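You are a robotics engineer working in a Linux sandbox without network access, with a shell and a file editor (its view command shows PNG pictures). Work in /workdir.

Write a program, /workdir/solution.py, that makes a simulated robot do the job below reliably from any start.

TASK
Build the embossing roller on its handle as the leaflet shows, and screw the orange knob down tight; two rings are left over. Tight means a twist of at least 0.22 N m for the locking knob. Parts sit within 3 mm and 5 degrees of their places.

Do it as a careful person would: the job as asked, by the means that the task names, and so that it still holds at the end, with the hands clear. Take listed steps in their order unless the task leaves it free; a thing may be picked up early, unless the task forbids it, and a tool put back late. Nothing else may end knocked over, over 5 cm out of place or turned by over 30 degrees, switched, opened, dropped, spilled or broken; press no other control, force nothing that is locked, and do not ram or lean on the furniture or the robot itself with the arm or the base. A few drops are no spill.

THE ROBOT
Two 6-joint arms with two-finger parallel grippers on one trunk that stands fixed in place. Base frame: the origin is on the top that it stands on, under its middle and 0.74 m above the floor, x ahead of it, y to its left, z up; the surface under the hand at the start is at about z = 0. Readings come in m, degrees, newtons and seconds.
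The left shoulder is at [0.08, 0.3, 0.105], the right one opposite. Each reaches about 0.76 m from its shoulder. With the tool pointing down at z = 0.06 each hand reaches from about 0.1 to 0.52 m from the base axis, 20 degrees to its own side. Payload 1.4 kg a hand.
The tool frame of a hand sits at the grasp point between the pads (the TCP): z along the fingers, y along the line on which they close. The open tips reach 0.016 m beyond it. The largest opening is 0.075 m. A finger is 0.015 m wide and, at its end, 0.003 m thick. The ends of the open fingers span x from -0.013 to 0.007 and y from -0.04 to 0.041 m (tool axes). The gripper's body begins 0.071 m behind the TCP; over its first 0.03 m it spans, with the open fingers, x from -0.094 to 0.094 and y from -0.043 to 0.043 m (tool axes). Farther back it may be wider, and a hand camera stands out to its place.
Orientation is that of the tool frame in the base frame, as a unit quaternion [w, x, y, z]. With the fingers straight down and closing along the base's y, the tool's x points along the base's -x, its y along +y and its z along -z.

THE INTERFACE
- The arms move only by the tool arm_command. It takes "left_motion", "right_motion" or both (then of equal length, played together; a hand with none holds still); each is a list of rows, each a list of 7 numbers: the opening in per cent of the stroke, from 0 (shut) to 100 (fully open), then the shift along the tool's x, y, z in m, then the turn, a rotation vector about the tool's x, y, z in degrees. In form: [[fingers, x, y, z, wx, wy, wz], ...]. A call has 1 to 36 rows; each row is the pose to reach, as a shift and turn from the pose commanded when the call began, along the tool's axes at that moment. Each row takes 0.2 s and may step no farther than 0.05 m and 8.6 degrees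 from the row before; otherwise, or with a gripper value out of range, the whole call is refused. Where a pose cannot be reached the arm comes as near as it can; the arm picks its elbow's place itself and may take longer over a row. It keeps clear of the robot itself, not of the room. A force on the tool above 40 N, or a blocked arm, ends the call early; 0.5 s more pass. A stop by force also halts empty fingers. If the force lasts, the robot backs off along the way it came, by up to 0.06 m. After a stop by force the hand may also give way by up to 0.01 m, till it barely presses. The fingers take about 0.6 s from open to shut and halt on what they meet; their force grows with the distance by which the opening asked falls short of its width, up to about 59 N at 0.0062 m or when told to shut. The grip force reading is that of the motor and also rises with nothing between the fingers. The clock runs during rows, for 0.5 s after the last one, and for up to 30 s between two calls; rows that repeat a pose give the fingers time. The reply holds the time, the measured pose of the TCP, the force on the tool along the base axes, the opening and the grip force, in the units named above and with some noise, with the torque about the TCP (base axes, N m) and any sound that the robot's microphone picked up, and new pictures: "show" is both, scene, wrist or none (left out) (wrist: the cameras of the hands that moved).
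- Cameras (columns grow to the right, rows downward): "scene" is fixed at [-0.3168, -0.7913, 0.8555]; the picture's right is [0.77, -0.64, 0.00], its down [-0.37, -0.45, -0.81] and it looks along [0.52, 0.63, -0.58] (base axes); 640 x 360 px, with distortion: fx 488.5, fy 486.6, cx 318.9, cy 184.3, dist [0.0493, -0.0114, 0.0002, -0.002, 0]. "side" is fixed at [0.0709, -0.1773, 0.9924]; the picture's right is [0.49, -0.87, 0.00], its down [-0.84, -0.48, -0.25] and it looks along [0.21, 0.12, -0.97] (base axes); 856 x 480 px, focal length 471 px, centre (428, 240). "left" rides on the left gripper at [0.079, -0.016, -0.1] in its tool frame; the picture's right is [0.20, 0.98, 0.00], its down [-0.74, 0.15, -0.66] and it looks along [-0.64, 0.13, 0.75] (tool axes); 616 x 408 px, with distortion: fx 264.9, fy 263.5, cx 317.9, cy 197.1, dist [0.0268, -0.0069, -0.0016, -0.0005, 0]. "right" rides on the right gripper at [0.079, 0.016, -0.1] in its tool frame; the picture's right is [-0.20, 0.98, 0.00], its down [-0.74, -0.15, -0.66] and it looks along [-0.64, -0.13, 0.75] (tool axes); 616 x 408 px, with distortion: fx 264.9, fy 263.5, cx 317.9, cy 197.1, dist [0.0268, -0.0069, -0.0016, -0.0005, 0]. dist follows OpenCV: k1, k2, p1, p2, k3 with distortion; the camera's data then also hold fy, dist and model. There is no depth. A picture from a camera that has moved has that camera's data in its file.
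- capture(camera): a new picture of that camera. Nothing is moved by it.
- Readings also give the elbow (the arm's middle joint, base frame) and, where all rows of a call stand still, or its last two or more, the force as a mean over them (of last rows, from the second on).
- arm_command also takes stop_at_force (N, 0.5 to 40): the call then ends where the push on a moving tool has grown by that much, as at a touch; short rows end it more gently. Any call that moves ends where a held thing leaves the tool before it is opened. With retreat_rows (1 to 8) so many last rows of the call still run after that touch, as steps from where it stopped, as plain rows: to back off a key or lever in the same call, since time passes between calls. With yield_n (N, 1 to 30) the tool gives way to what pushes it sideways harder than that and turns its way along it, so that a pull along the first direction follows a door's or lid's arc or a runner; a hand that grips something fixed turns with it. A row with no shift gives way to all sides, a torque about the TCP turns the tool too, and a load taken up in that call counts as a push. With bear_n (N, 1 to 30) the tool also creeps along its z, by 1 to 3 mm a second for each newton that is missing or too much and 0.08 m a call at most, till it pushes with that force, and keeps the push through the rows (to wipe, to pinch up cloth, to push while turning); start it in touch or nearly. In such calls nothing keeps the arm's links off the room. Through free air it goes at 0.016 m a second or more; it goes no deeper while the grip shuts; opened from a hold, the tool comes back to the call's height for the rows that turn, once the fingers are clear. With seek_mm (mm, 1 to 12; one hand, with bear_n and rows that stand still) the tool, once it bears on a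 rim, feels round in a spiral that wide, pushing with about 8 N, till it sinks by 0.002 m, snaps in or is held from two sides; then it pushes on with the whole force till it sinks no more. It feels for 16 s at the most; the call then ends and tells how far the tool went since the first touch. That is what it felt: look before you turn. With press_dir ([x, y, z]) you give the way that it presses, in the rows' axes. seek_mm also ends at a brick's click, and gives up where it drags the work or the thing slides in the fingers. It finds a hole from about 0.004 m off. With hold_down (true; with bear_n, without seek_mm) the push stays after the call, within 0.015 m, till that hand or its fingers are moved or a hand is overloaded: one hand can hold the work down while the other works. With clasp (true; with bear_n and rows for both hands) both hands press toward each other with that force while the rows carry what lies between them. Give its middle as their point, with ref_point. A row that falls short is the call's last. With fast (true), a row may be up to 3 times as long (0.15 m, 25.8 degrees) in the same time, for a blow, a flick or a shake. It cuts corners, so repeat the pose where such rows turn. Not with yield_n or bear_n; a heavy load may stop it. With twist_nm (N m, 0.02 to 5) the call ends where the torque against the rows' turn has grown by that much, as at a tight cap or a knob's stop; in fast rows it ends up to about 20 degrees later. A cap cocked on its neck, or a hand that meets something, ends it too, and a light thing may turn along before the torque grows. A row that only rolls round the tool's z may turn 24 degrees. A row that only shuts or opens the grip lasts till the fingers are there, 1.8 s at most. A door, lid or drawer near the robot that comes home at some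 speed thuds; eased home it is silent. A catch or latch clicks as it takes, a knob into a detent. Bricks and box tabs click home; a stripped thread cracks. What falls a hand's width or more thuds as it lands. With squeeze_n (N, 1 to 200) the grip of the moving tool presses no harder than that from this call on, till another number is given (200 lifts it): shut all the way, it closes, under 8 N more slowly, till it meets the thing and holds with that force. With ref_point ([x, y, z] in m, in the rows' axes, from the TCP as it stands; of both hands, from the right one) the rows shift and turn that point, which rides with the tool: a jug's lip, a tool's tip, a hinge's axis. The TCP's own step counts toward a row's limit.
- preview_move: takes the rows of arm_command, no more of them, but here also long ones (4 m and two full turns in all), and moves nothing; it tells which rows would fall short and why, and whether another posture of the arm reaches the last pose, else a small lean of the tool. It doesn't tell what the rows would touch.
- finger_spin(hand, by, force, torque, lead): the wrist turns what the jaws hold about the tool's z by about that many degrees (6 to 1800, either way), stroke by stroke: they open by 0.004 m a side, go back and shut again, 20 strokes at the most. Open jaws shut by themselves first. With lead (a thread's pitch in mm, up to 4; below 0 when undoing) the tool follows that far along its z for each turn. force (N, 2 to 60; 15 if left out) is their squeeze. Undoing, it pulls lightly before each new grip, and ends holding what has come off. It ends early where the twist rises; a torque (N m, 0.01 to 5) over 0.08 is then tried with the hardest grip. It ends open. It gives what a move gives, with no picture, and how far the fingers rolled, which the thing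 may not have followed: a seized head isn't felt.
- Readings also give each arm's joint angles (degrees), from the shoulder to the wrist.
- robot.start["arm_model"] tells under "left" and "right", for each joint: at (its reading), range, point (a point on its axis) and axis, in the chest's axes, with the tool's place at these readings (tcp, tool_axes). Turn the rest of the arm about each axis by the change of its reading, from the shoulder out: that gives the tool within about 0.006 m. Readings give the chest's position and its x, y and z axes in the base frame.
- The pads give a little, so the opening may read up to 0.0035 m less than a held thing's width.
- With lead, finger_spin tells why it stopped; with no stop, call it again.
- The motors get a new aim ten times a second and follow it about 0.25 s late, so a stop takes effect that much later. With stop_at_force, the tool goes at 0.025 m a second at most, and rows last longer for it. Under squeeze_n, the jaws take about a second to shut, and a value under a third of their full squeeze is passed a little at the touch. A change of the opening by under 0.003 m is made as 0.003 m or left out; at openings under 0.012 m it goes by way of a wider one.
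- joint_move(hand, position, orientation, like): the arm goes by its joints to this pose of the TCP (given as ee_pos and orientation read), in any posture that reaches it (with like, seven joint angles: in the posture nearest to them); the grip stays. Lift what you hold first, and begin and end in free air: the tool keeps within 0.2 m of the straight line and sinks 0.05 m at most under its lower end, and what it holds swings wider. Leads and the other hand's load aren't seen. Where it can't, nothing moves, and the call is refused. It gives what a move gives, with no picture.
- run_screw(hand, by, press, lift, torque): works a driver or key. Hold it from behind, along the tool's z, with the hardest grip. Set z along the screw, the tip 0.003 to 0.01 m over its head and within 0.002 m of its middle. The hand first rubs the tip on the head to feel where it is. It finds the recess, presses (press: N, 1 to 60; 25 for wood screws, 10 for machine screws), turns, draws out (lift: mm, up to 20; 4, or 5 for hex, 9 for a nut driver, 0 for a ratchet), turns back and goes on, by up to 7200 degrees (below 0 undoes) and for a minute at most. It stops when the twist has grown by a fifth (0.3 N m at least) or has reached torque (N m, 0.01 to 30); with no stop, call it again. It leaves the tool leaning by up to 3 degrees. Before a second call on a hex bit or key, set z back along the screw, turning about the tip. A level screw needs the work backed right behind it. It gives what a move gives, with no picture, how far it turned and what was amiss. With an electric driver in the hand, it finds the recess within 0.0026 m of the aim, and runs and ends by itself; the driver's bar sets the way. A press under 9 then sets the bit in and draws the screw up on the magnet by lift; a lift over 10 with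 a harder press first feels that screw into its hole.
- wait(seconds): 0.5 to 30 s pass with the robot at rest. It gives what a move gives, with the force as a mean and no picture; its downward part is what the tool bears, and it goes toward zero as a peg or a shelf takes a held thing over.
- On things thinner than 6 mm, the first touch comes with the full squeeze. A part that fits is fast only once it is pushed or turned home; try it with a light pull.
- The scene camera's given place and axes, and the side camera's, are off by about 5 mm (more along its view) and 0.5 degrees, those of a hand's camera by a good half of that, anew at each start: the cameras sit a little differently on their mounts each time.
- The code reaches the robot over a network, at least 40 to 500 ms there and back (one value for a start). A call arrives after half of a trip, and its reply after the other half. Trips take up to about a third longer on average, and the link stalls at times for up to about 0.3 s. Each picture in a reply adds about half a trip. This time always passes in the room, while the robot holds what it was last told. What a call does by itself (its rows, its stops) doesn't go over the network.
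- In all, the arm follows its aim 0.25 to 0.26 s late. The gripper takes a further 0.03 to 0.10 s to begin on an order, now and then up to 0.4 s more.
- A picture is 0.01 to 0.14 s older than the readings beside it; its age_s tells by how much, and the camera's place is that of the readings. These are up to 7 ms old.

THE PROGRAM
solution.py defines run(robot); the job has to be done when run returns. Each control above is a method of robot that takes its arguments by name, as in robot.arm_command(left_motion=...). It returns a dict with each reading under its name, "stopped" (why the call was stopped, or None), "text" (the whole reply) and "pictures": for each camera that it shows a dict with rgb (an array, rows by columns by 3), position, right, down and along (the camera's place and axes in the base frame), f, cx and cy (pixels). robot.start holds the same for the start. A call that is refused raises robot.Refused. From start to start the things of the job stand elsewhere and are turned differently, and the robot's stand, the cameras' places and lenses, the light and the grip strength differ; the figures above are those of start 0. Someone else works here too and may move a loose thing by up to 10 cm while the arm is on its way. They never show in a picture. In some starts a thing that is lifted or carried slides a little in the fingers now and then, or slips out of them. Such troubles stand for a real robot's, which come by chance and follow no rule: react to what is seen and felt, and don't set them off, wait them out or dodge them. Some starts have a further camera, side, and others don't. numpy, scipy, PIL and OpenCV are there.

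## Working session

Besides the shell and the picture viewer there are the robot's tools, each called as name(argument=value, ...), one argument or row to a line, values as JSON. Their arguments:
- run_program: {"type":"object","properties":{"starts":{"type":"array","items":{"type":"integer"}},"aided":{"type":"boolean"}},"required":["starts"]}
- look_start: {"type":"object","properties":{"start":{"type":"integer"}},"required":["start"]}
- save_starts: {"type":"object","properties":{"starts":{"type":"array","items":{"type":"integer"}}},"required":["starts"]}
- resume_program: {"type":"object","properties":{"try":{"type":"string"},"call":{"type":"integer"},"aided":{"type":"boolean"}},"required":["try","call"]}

Start 0 reads:
time: 0.0
left_ee_pos: [0.3972, 0.2938, 0.1171]
left_orientation: [-0.003, -0.002, 1.0, -0.006]
left_ft_force: [-0.2, 1.1, 0.0]
left_moment: [0.03, 0.01, 0.0]
left_gripper_width: 0.0751
left_grasp_force: 0.0
left_joint angles: [0.6, 24.8, 0.0, 76.1, 79.4, 89.3, 0.8]
left_elbow: [0.1909, 0.2989, 0.345]
right_ee_pos: [0.3979, -0.2942, 0.125]
right_orientation: [-0.004, 0.003, 1.0, 0.006]
right_ft_force: [0.2, -0.1, 0.3]
right_moment: [-0.01, -0.03, 0.0]
right_gripper_width: 0.0751
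right_grasp_force: 0.0
right_joint angles: [0.5, 25.3, 0.0, 73.6, 81.6, 89.3, 0.8]
right_elbow: [0.1931, -0.2988, 0.3442]
chest position: [-0.0001, 0.0, 0.105]
chest axes: [[1.0, 0.0, 0.0], [0.0, 1.0, 0.0], [0.0, 0.0, 1.0]]
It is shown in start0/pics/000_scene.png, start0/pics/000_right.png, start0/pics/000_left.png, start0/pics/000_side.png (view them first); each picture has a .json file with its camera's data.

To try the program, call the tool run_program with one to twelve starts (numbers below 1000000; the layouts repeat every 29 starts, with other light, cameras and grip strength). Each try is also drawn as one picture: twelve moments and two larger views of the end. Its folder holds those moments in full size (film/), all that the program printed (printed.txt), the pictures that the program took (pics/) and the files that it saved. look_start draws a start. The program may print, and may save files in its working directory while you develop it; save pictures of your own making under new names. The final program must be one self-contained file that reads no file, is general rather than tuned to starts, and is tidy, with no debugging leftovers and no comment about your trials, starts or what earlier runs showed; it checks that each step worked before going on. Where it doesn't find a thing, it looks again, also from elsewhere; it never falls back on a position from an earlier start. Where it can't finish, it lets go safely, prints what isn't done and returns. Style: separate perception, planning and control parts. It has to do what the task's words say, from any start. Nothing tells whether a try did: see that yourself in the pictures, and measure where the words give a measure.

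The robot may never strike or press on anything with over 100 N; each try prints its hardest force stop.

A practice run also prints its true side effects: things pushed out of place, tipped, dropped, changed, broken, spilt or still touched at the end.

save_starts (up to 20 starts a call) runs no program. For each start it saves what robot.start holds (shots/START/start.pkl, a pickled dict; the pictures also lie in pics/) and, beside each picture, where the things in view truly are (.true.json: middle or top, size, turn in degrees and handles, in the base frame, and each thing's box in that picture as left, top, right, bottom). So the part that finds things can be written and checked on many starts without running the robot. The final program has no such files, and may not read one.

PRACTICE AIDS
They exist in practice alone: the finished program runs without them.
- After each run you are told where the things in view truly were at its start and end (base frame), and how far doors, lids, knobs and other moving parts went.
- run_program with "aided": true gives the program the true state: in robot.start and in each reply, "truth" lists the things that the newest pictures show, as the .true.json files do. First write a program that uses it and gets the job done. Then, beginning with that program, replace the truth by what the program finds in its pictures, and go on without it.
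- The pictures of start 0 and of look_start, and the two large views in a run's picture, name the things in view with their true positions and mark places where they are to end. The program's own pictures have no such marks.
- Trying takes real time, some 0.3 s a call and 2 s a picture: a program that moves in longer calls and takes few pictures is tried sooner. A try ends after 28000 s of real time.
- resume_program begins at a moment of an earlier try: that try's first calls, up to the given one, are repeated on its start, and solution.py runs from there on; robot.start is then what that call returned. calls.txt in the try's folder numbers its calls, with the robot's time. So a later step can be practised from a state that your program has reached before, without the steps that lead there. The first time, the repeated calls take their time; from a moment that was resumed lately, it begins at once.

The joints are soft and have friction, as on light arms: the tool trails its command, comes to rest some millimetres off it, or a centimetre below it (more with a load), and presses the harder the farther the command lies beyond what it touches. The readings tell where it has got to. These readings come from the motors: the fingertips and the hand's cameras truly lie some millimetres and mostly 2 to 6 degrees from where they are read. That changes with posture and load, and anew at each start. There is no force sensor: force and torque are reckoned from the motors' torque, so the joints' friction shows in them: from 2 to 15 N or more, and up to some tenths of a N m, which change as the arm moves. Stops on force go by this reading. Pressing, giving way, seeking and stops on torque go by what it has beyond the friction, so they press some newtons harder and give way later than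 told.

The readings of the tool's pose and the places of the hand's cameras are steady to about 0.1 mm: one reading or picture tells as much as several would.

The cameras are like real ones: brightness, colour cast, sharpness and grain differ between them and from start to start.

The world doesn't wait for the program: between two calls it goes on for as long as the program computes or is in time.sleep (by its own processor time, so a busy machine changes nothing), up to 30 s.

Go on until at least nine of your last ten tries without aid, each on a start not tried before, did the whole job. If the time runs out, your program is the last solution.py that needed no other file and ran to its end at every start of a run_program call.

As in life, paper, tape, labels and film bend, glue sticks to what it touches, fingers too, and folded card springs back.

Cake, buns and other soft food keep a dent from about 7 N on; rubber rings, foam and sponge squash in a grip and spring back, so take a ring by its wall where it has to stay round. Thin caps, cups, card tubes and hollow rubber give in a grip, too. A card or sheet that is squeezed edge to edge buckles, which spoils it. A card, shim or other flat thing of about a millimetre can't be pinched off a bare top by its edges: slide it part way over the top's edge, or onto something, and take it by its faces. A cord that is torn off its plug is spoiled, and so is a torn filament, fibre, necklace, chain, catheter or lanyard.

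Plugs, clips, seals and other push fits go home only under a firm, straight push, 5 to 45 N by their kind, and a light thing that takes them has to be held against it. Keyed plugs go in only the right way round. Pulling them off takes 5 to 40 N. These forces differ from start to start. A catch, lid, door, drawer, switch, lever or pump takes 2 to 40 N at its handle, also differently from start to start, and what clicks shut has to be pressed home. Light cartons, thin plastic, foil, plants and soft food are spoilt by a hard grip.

```bash
cd /workdir; ls -laR . | head -50; cat start0/pics/*.json; nproc; free -g; python3 -c "import cv2, scipy, numpy; print(cv2.__version__, scipy.__version__, numpy.__version__)"; python3 --version; pip list 2>/dev/null
```

```text
.:
total 16
drwxr-xr-x  4 agent agent 4096 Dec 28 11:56 .
drwxr-xr-x 22 root  root  4096 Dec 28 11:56 ..
drwxr-xr-x  2 agent agent 4096 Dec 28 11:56 pics
drwxr-xr-x  3 agent agent 4096 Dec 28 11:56 start0

./pics:
total 8
drwxr-xr-x 2 agent agent 4096 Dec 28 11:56 .
drwxr-xr-x 4 agent agent 4096 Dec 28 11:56 ..

./start0:
total 12
drwxr-xr-x 3 agent agent 4096 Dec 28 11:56 .
drwxr-xr-x 4 agent agent 4096 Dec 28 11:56 ..
drwxr-xr-x 2 agent agent 4096 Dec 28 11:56 pics

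./start0/pics:
total 1552
drwxr-xr-x 2 agent agent   4096 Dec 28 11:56 .
drwxr-xr-x 3 agent agent   4096 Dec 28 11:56 ..
-rw-r--r-- 1 agent agent    278 Jan  1  1970 000_left.json
-rw-r--r-- 1 agent agent 391163 Jan  1  1970 000_left.png
-rw-r--r-- 1 agent agent    279 Jan  1  1970 000_right.json
-rw-r--r-- 1 agent agent 272345 Jan  1  1970 000_right.png
-rw-r--r-- 1 agent agent    277 Jan  1  1970 000_scene.json
-rw-r--r-- 1 agent agent 306304 Jan  1  1970 000_scene.png
-rw-r--r-- 1 agent agent    198 Jan  1  1970 000_side.json
-rw-r--r-- 1 agent agent 588379 Jan  1  1970 000_side.png
{"position": [0.319, 0.2787, 0.2176], "right": [-0.2049, 0.9787, -0.0109], "down": [0.7418, 0.1626, 0.6506], "along": [0.6386, 0.1253, -0.7594], "f": 264.9, "cx": 317.9, "cy": 197.1, "fy": 263.5, "dist": [0.0268, -0.0069, -0.0016, -0.0005, 0], "model": "radial", "age_s": 0.109}{"position": [0.3204, -0.2789, 0.2256], "right": [0.2086, 0.9779, 0.0115], "down": [0.7434, -0.1662, 0.6479], "along": [0.6355, -0.1267, -0.7616], "f": 264.9, "cx": 317.9, "cy": 197.1, "fy": 263.5, "dist": [0.0268, -0.0069, -0.0016, -0.0005, 0], "model": "radial", "age_s": 0.12}{"position": [-0.3168, -0.7913, 0.8555], "right": [0.7725, -0.635, 0.0], "down": [-0.3684, -0.4481, -0.8145], "along": [0.5173, 0.6292, -0.5801], "f": 488.5, "cx": 318.9, "cy": 184.3, "fy": 486.6, "dist": [0.0493, -0.0114, 0.0002, -0.002, 0], "model": "radial", "age_s": 0.103}{"position": [0.0709, -0.1773, 0.9924], "right": [0.494, -0.8695, 0.0], "down": [-0.8427, -0.4788, -0.2463], "along": [0.2142, 0.1217, -0.9692], "f": 471.1, "cx": 428.0, "cy": 240.0, "age_s": 0.107}2
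               total        used        free      shared  buff/cache   available
Mem:               3           0           3           0           0           3
Swap:              0           0           0
4.12.0 1.16.1 2.3.5
Python 3.13.15
```

View /workdir/start0/pics/000_scene.png

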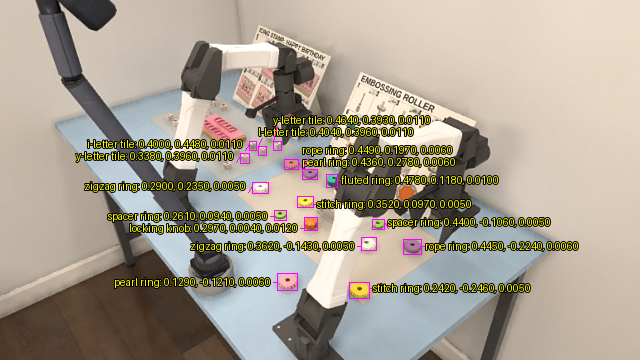

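View /workdir/start0/pics/000_right.png

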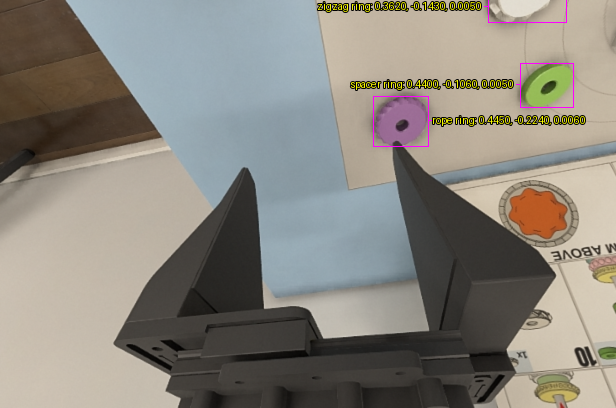

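View /workdir/start0/pics/000_left.png

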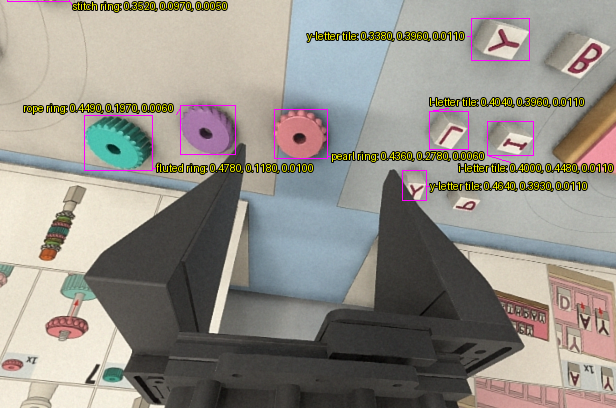

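View /workdir/start0/pics/000_side.png

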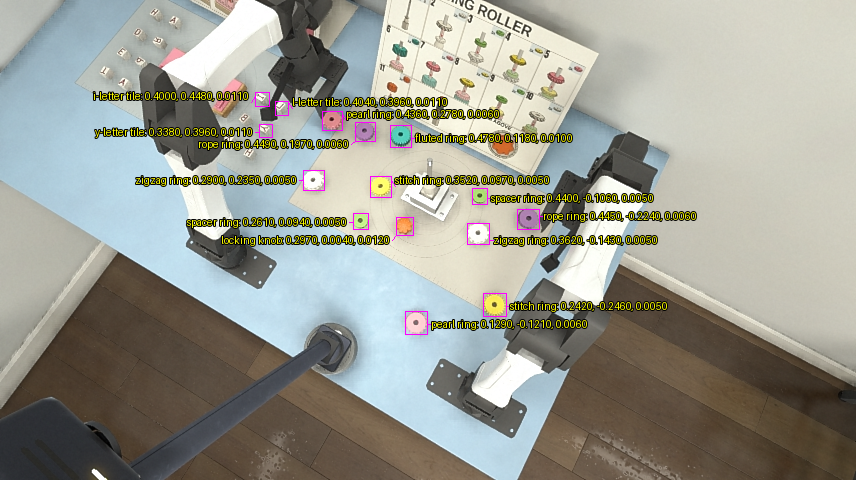

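save_starts(
  starts=[0,1,2,3,4,5,6,7,8,9,10,11,12,13,14,15,16,17,18,19],
)

```text
shots/0: start.pkl, pics/000_scene.true.json, pics/000_right.true.json, pics/000_left.true.json, pics/000_side.true.json
shots/1: start.pkl, pics/000_scene.true.json, pics/000_right.true.json, pics/000_left.true.json, pics/000_side.true.json
shots/2: start.pkl, pics/000_scene.true.json, pics/000_right.true.json, pics/000_left.true.json, pics/000_side.true.json
shots/3: start.pkl, pics/000_scene.true.json, pics/000_right.true.json, pics/000_left.true.json, pics/000_side.true.json
shots/4: start.pkl, pics/000_scene.true.json, pics/000_right.true.json, pics/000_left.true.json, pics/000_side.true.json
shots/5: start.pkl, pics/000_scene.true.json, pics/000_right.true.json, pics/000_left.true.json, pics/000_side.true.json
shots/6: start.pkl, pics/000_scene.true.json, pics/000_right.true.json, pics/000_left.true.json, pics/000_side.true.json
shots/7: start.pkl, pics/000_scene.true.json, pics/000_right.true.json, pics/000_left.true.json, pics/000_side.true.json
shots/8: start.pkl, pics/000_scene.true.json, pics/000_right.true.json, pics/000_left.true.json, pics/000_side.true.json
shots/9: start.pkl, pics/000_scene.true.json, pics/000_right.true.json, pics/000_left.true.json, pics/000_side.true.json
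shots/10: start.pkl, pics/000_scene.true.json, pics/000_right.true.json, pics/000_left.true.json, pics/000_side.true.json
shots/11: start.pkl, pics/000_scene.true.json, pics/000_right.true.json, pics/000_left.true.json, pics/000_side.true.json
shots/12: start.pkl, pics/000_scene.true.json, pics/000_right.true.json, pics/000_left.true.json, pics/000_side.true.json
shots/13: start.pkl, pics/000_scene.true.json, pics/000_right.true.json, pics/000_left.true.json, pics/000_side.true.json
shots/14: start.pkl, pics/000_scene.true.json, pics/000_right.true.json, pics/000_left.true.json, pics/000_side.true.json
shots/15: start.pkl, pics/000_scene.true.json, pics/000_right.true.json, pics/000_left.true.json, pics/000_side.true.json
shots/16: start.pkl, pics/000_scene.true.json, pics/000_right.true.json, pics/000_left.true.json, pics/000_side.true.json
shots/17: start.pkl, pics/000_scene.true.json, pics/000_right.true.json, pics/000_left.true.json, pics/000_side.true.json
shots/18: start.pkl, pics/000_scene.true.json, pics/000_right.true.json, pics/000_left.true.json, pics/000_side.true.json
shots/19: start.pkl, pics/000_scene.true.json, pics/000_right.true.json, pics/000_left.true.json, pics/000_side.true.json
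```

look_start(
  start=1,
)

```text
time: 0.0
left_ee_pos: [0.3984, 0.2941, 0.1139]
left_orientation: [-0.001, -0.003, 1.0, -0.005]
left_ft_force: [-0.3, -0.5, -0.9]
left_moment: [-0.05, 0.04, -0.07]
left_gripper_width: 0.0749
left_grasp_force: 0.1
left_joint angles: [0.6, 24.8, 0.0, 76.8, 78.4, 89.4, 0.9]
left_elbow: [0.1912, 0.2988, 0.345]
right_ee_pos: [0.3972, -0.2942, 0.1246]
right_orientation: [-0.007, 0.002, 1.0, 0.006]
right_ft_force: [-0.4, -0.3, -0.5]
right_moment: [0.01, 0.01, 0.01]
right_gripper_width: 0.0749
right_grasp_force: 0.1
right_joint angles: [0.5, 25.4, 0.0, 73.7, 81.7, 89.3, 0.7]
right_elbow: [0.193, -0.299, 0.3439]
chest position: [0.0, -0.0002, 0.1049]
chest axes: [[1.0, 0.0, 0.0], [0.0, 1.0, 0.0], [0.0, 0.0, 1.0]]
pictures: runs/002_start1/pics/000_scene.png, runs/002_start1/pics/000_right.png, runs/002_start1/pics/000_left.png, runs/002_start1/pics/000_side.png
```

save_starts(
  starts=[20,21,22,23,24,25,26,27,28,29,30,31,32,33,34,35,36,37,38,39],
)

```text
shots/20: start.pkl, pics/000_scene.true.json, pics/000_right.true.json, pics/000_left.true.json, pics/000_side.true.json
shots/21: start.pkl, pics/000_scene.true.json, pics/000_right.true.json, pics/000_left.true.json, pics/000_side.true.json
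shots/22: start.pkl, pics/000_scene.true.json, pics/000_right.true.json, pics/000_left.true.json, pics/000_side.true.json
shots/23: start.pkl, pics/000_scene.true.json, pics/000_right.true.json, pics/000_left.true.json, pics/000_side.true.json
shots/24: start.pkl, pics/000_scene.true.json, pics/000_right.true.json, pics/000_left.true.json, pics/000_side.true.json
shots/25: start.pkl, pics/000_scene.true.json, pics/000_right.true.json, pics/000_left.true.json, pics/000_side.true.json
shots/26: start.pkl, pics/000_scene.true.json, pics/000_right.true.json, pics/000_left.true.json, pics/000_side.true.json
shots/27: start.pkl, pics/000_scene.true.json, pics/000_right.true.json, pics/000_left.true.json, pics/000_side.true.json
shots/28: start.pkl, pics/000_scene.true.json, pics/000_right.true.json, pics/000_left.true.json, pics/000_side.true.json
shots/29: start.pkl, pics/000_scene.true.json, pics/000_right.true.json, pics/000_left.true.json, pics/000_side.true.json
shots/30: start.pkl, pics/000_scene.true.json, pics/000_right.true.json, pics/000_left.true.json, pics/000_side.true.json
shots/31: start.pkl, pics/000_scene.true.json, pics/000_right.true.json, pics/000_left.true.json, pics/000_side.true.json
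shots/32: start.pkl, pics/000_scene.true.json, pics/000_right.true.json, pics/000_left.true.json, pics/000_side.true.json
shots/33: start.pkl, pics/000_scene.true.json, pics/000_right.true.json, pics/000_left.true.json, pics/000_side.true.json
shots/34: start.pkl, pics/000_scene.true.json, pics/000_right.true.json, pics/000_left.true.json, pics/000_side.true.json
shots/35: start.pkl, pics/000_scene.true.json, pics/000_right.true.json, pics/000_left.true.json, pics/000_side.true.json
shots/36: start.pkl, pics/000_scene.true.json, pics/000_right.true.json, pics/000_left.true.json, pics/000_side.true.json
shots/37: start.pkl, pics/000_scene.true.json, pics/000_right.true.json, pics/000_left.true.json, pics/000_side.true.json
shots/38: start.pkl, pics/000_scene.true.json, pics/000_right.true.json, pics/000_left.true.json, pics/000_side.true.json
shots/39: start.pkl, pics/000_scene.true.json, pics/000_right.true.json, pics/000_left.true.json, pics/000_side.true.json
```

```bash
cd /workdir; ls -R shots/0 runs; python3 -c "
import json
d=json.load(open('shots/0/pics/000_side.true.json'))
print(type(d))
for t in (d if isinstance(d,list) else d.items()): print(t)
"; python3 -c "
import pickle
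d=pickle.load(open('shots/0/start.pkl','rb'))
for k,v in d.items():
    if k=='pictures':
        for c,p in v.items(): print(c,{a:(b if a!='rgb' else b.shape) for a,b in p.items()})
    else: print(repr(k),v)
"
```

```text
runs:
002_start1

runs/002_start1:
pics

runs/002_start1/pics:
000_left.json
000_left.png
000_right.json
000_right.png
000_scene.json
000_scene.png
000_side.json
000_side.png

shots/0:
pics
start.pkl

shots/0/pics:
000_left.json
000_left.png
000_left.true.json
000_right.json
000_right.png
000_right.true.json
000_scene.json
000_scene.png
000_scene.true.json
000_side.json
000_side.png
000_side.true.json
<class 'dict'>
('time_s', 0.0)
('things', [{'name': 'zigzag ring', 'centre': [0.362, -0.143, 0.005], 'size': [0.045, 0.045, 0.01], 'yaw': 32.0, 'tilt': 0, 'foot_top_z': [0.0, 0.01], 'box': [467, 223, 489, 244]}, {'name': 'spacer ring', 'centre': [0.261, 0.094, 0.005], 'size': [0.032, 0.032, 0.009], 'yaw': 97.0, 'tilt': 0, 'foot_top_z': [0.0, 0.009], 'box': [353, 213, 368, 229]}, {'name': 'stitch ring', 'centre': [0.242, -0.246, 0.005], 'size': [0.045, 0.045, 0.009], 'yaw': -2.0, 'tilt': 0, 'foot_top_z': [0.0, 0.009], 'box': [483, 293, 506, 316]}, {'name': 'pearl ring', 'centre': [0.436, 0.278, 0.006], 'size': [0.045, 0.045, 0.012], 'yaw': -29.0, 'tilt': 0, 'foot_top_z': [0.0, 0.012], 'box': [322, 111, 342, 130]}, {'name': 'fluted ring', 'centre': [0.478, 0.118, 0.01], 'size': [0.045, 0.045, 0.02], 'yaw': 127.0, 'tilt': 0, 'foot_top_z': [0.0, 0.02], 'box': [390, 125, 411, 147]}, {'name': 'pearl ring', 'centre': [0.129, -0.121, 0.006], 'size': [0.045, 0.045, 0.012], 'yaw': 123.0, 'tilt': 0, 'foot_top_z': [0.0, 0.012], 'box': [405, 311, 427, 334]}, {'name': 'stitch ring', 'centre': [0.352, 0.097, 0.005], 'size': [0.045, 0.045, 0.009], 'yaw': -166.0, 'tilt':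 0, 'foot_top_z': [0.0, 0.009], 'box': [370, 176, 391, 197]}, {'name': 'spacer ring', 'centre': [0.44, -0.106, 0.005], 'size': [0.032, 0.032, 0.009], 'yaw': 146.0, 'tilt': 0, 'foot_top_z': [0.0, 0.009], 'box': [472, 188, 487, 204]}, {'name': 'zigzag ring', 'centre': [0.29, 0.235, 0.005], 'size': [0.045, 0.045, 0.01], 'yaw': -5.0, 'tilt': 0, 'foot_top_z': [0.0, 0.01], 'box': [303, 170, 324, 190]}, {'name': 'locking knob', 'centre': [0.297, 0.004, 0.012], 'size': [0.036, 0.036, 0.024], 'yaw': -50.0, 'tilt': 0, 'foot_top_z': [0.0, 0.024], 'box': [396, 217, 413, 235]}, {'name': 'rope ring', 'centre': [0.445, -0.224, 0.006], 'size': [0.045, 0.045, 0.012], 'yaw': 63.0, 'tilt': 0, 'foot_top_z': [0.0, 0.012], 'box': [517, 209, 539, 229]}, {'name': 'l-letter tile', 'centre': [0.404, 0.396, 0.011], 'size': [0.016, 0.02, 0.023], 'yaw': -97.0, 'tilt': 0, 'foot_top_z': [0.0, 0.023], 'box': [275, 101, 288, 115]}, {'name': 'rope ring', 'centre': [0.449, 0.197, 0.006], 'size': [0.045, 0.045, 0.012], 'yaw': 100.0, 'tilt': 0, 'foot_top_z': [0.0, 0.012], 'box': [355, 122, 375, 141]}, {'name': 'y-letter tile', 'centre': [0.338, 0.396, 0.011], 'size': [0.016, 0.02, 0.023], 'yaw': 179.0, 'tilt': 0, 'foot_top_z': [0.0, 0.023], 'box': [259, 124, 272, 137]}, {'name': 'y-letter tile', 'centre': [0.464, 0.393, 0.011], 'size': [0.016, 0.02, 0.023], 'yaw': 98.0, 'tilt': 0, 'foot_top_z': [0.0, 0.023]}, {'name': 'i-letter tile', 'centre': [0.4, 0.448, 0.011], 'size': [0.016, 0.02, 0.023], 'yaw': 178.0, 'tilt': 0, 'foot_top_z': [0.0, 0.023], 'box': [255, 92, 269, 106]}])
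'stopped' None
'text' time: 0.0
left_ee_pos: [0.3972, 0.2938, 0.1171]
left_orientation: [-0.003, -0.002, 1.0, -0.006]
left_ft_force: [-0.2, 1.1, 0.0]
left_moment: [0.03, 0.01, 0.0]
left_gripper_width: 0.0751
left_grasp_force: 0.0
left_joint angles: [0.6, 24.8, 0.0, 76.1, 79.4, 89.3, 0.8]
left_elbow: [0.1909, 0.2989, 0.345]
right_ee_pos: [0.3979, -0.2942, 0.125]
right_orientation: [-0.004, 0.003, 1.0, 0.006]
right_ft_force: [0.2, -0.1, 0.3]
right_moment: [-0.01, -0.03, 0.0]
right_gripper_width: 0.0751
right_grasp_force: 0.0
right_joint angles: [0.5, 25.3, 0.0, 73.6, 81.6, 89.3, 0.8]
right_elbow: [0.1931, -0.2988, 0.3442]
chest position: [-0.0001, 0.0, 0.105]
chest axes: [[1.0, 0.0, 0.0], [0.0, 1.0, 0.0], [0.0, 0.0, 1.0]]
'time' 0.0
'left_ee_pos' [0.3972, 0.2938, 0.1171]
'left_orientation' [-0.003, -0.002, 1.0, -0.006]
'left_ft_force' [-0.2, 1.1, 0.0]
'left_moment' [0.03, 0.01, 0.0]
'left_gripper_width' 0.0751
'left_grasp_force' 0.0
'left_joint angles' [0.6, 24.8, 0.0, 76.1, 79.4, 89.3, 0.8]
'left_elbow' [0.1909, 0.2989, 0.345]
'right_ee_pos' [0.3979, -0.2942, 0.125]
'right_orientation' [-0.004, 0.003, 1.0, 0.006]
'right_ft_force' [0.2, -0.1, 0.3]
'right_moment' [-0.01, -0.03, 0.0]
'right_gripper_width' 0.0751
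'right_grasp_force' 0.0
'right_joint angles' [0.5, 25.3, 0.0, 73.6, 81.6, 89.3, 0.8]
'right_elbow' [0.1931, -0.2988, 0.3442]
'chest position' [-0.0001, 0.0, 0.105]
'chest axes' [[1.0, 0.0, 0.0], [0.0, 1.0, 0.0], [0.0, 0.0, 1.0]]
scene {'position': array([-0.3168, -0.7913,  0.8555]), 'right': array([ 0.7725, -0.635 ,  0.    ]), 'down': array([-0.3684, -0.4481, -0.8145]), 'along': array([ 0.5173,  0.6292, -0.5801]), 'f': 488.5, 'cx': 318.9, 'cy': 184.3, 'fy': 486.6, 'dist': array([ 0.0493, -0.0114,  0.0002, -0.002 ,  0.    ]), 'model': 'radial', 'age_s': 0.103, 'rgb': (360, 640, 3)}
right {'position': array([ 0.3204, -0.2789,  0.2256]), 'right': array([0.2086, 0.9779, 0.0115]), 'down': array([ 0.7434, -0.1662,  0.6479]), 'along': array([ 0.6355, -0.1267, -0.7616]), 'f': 264.9, 'cx': 317.9, 'cy': 197.1, 'fy': 263.5, 'dist': array([ 0.0268, -0.0069, -0.0016, -0.0005,  0.    ]), 'model': 'radial', 'age_s': 0.12, 'rgb': (408, 616, 3)}
left {'position': array([0.319 , 0.2787, 0.2176]), 'right': array([-0.2049,  0.9787, -0.0109]), 'down': array([0.7418, 0.1626, 0.6506]), 'along': array([ 0.6386,  0.1253, -0.7594]), 'f': 264.9, 'cx': 317.9, 'cy': 197.1, 'fy': 263.5, 'dist': array([ 0.0268, -0.0069, -0.0016, -0.0005,  0.    ]), 'model': 'radial', 'age_s': 0.109, 'rgb': (408, 616, 3)}
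side {'position': array([ 0.0709, -0.1773,  0.9924]), 'right': array([ 0.494 , -0.8695,  0.    ]), 'down': array([-0.8427, -0.4788, -0.2463]), 'along': array([ 0.2142,  0.1217, -0.9692]), 'f': 471.1, 'cx': 428.0, 'cy': 240.0, 'age_s': 0.107, 'rgb': (480, 856, 3)}
'arm_model' {'left': {'at': [0.61, 24.81, 0.0, 76.09, 79.42, 89.25, 0.8], 'range': [[-148.0, 173.0], [-88.0, 118.0], [0.0, 0.0], [2.0, 175.0], [-88.0, 88.0], [2.0, 178.0], [-118.0, 118.0]], 'point': [[0.06, 0.3, -0.0409], [0.08, 0.2998, 0.0], [0.08, 0.2998, 0.0], [0.1908, 0.2986, 0.2397], [0.4427, 0.2959, 0.2523], [0.4818, 0.2955, 0.178], [0.4421, 0.2955, 0.143]], 'axis': [[0.0, 0.0, -1.0], [0.0106, 0.9999, 0.0], [0.0, 0.0, 0.0], [0.0106, 0.9999, 0.0], [0.0106, 0.9999, 0.0], [0.9999, -0.0106, -0.0056], [0.0057, 0.013, 0.9999]], 'slides': [False, False, False, False, False, False, False], 'tcp': [0.3973, 0.2937, 0.0122], 'tool_axes': [[-1.0, -0.0035, 0.0057], [-0.0035, 0.9999, -0.0129], [-0.0057, -0.013, -0.9999]]}, 'right': {'at': [0.5, 25.3, 0.0, 73.64, 81.57, 89.25, 0.78], 'range': [[-148.0, 173.0], [-88.0, 118.0], [0.0, 0.0], [2.0, 175.0], [-88.0, 88.0], [2.0, 178.0], [-118.0, 118.0]], 'point': [[0.06, -0.3, -0.0409], [0.08, -0.2998, 0.0], [0.08, -0.2998, 0.0], [0.1928, -0.2988, 0.2387], [0.4442, -0.2966, 0.2599], [0.483, -0.2963, 0.1855], [0.4432, -0.2962, 0.1506]], 'axis': [[0.0, 0.0, 1.0], [-0.0088, 1.0, 0.0], [0.0, 0.0, 0.0], [-0.0088, 1.0, 0.0], [-0.0088, 1.0, 0.0], [-0.9999, -0.0088, 0.0091], [-0.0092, 0.013, -0.9999]], 'slides': [False, False, False, False, False, False, False], 'tcp': [0.398, -0.2943, 0.02], 'tool_axes': [[-0.9999, 0.0048, 0.0093], [0.0049, 0.9999, 0.0129], [-0.0092, 0.013, -0.9999]]}}
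```

```bash
cd /workdir; mkdir -p dev; cat > dev/mont.py <<'E'
import sys,cv2,numpy as np
def mont(ims,cols,out,scale=1.0):
    ims=[cv2.imread(i) if isinstance(i,str) else i for i in ims]
    if scale!=1: ims=[cv2.resize(i,None,fx=scale,fy=scale,interpolation=cv2.INTER_AREA if scale<1 else cv2.INTER_CUBIC) for i in ims]
    h=max(i.shape[0] for i in ims); w=max(i.shape[1] for i in ims)
    rows=(len(ims)+cols-1)//cols
    M=np.zeros((rows*h,cols*w,3),np.uint8)
    for k,i in enumerate(ims):
        r,c=divmod(k,cols); M[r*h:r*h+i.shape[0],c*w:c*w+i.shape[1]]=i
    cv2.imwrite(out,M)
if __name__=='__main__':
    mont(sys.argv[4:],int(sys.argv[2]),sys.argv[1],float(sys.argv[3]))
E
python3 dev/mont.py dev/m.png 3 1 $(for i in 0 1 2 3 4 5 6 7 8 9 10 11; do echo shots/$i/pics/000_scene.png; done)
python3 - <<'E'
import cv2
a=cv2.imread('/workdir/shots/0/pics/000_side.png')
cv2.imwrite('/workdir/dev/a.png',cv2.resize(a[0:260,280:640],None,fx=4,fy=4,interpolation=cv2.INTER_CUBIC))
E
```

```text
(no output)
```

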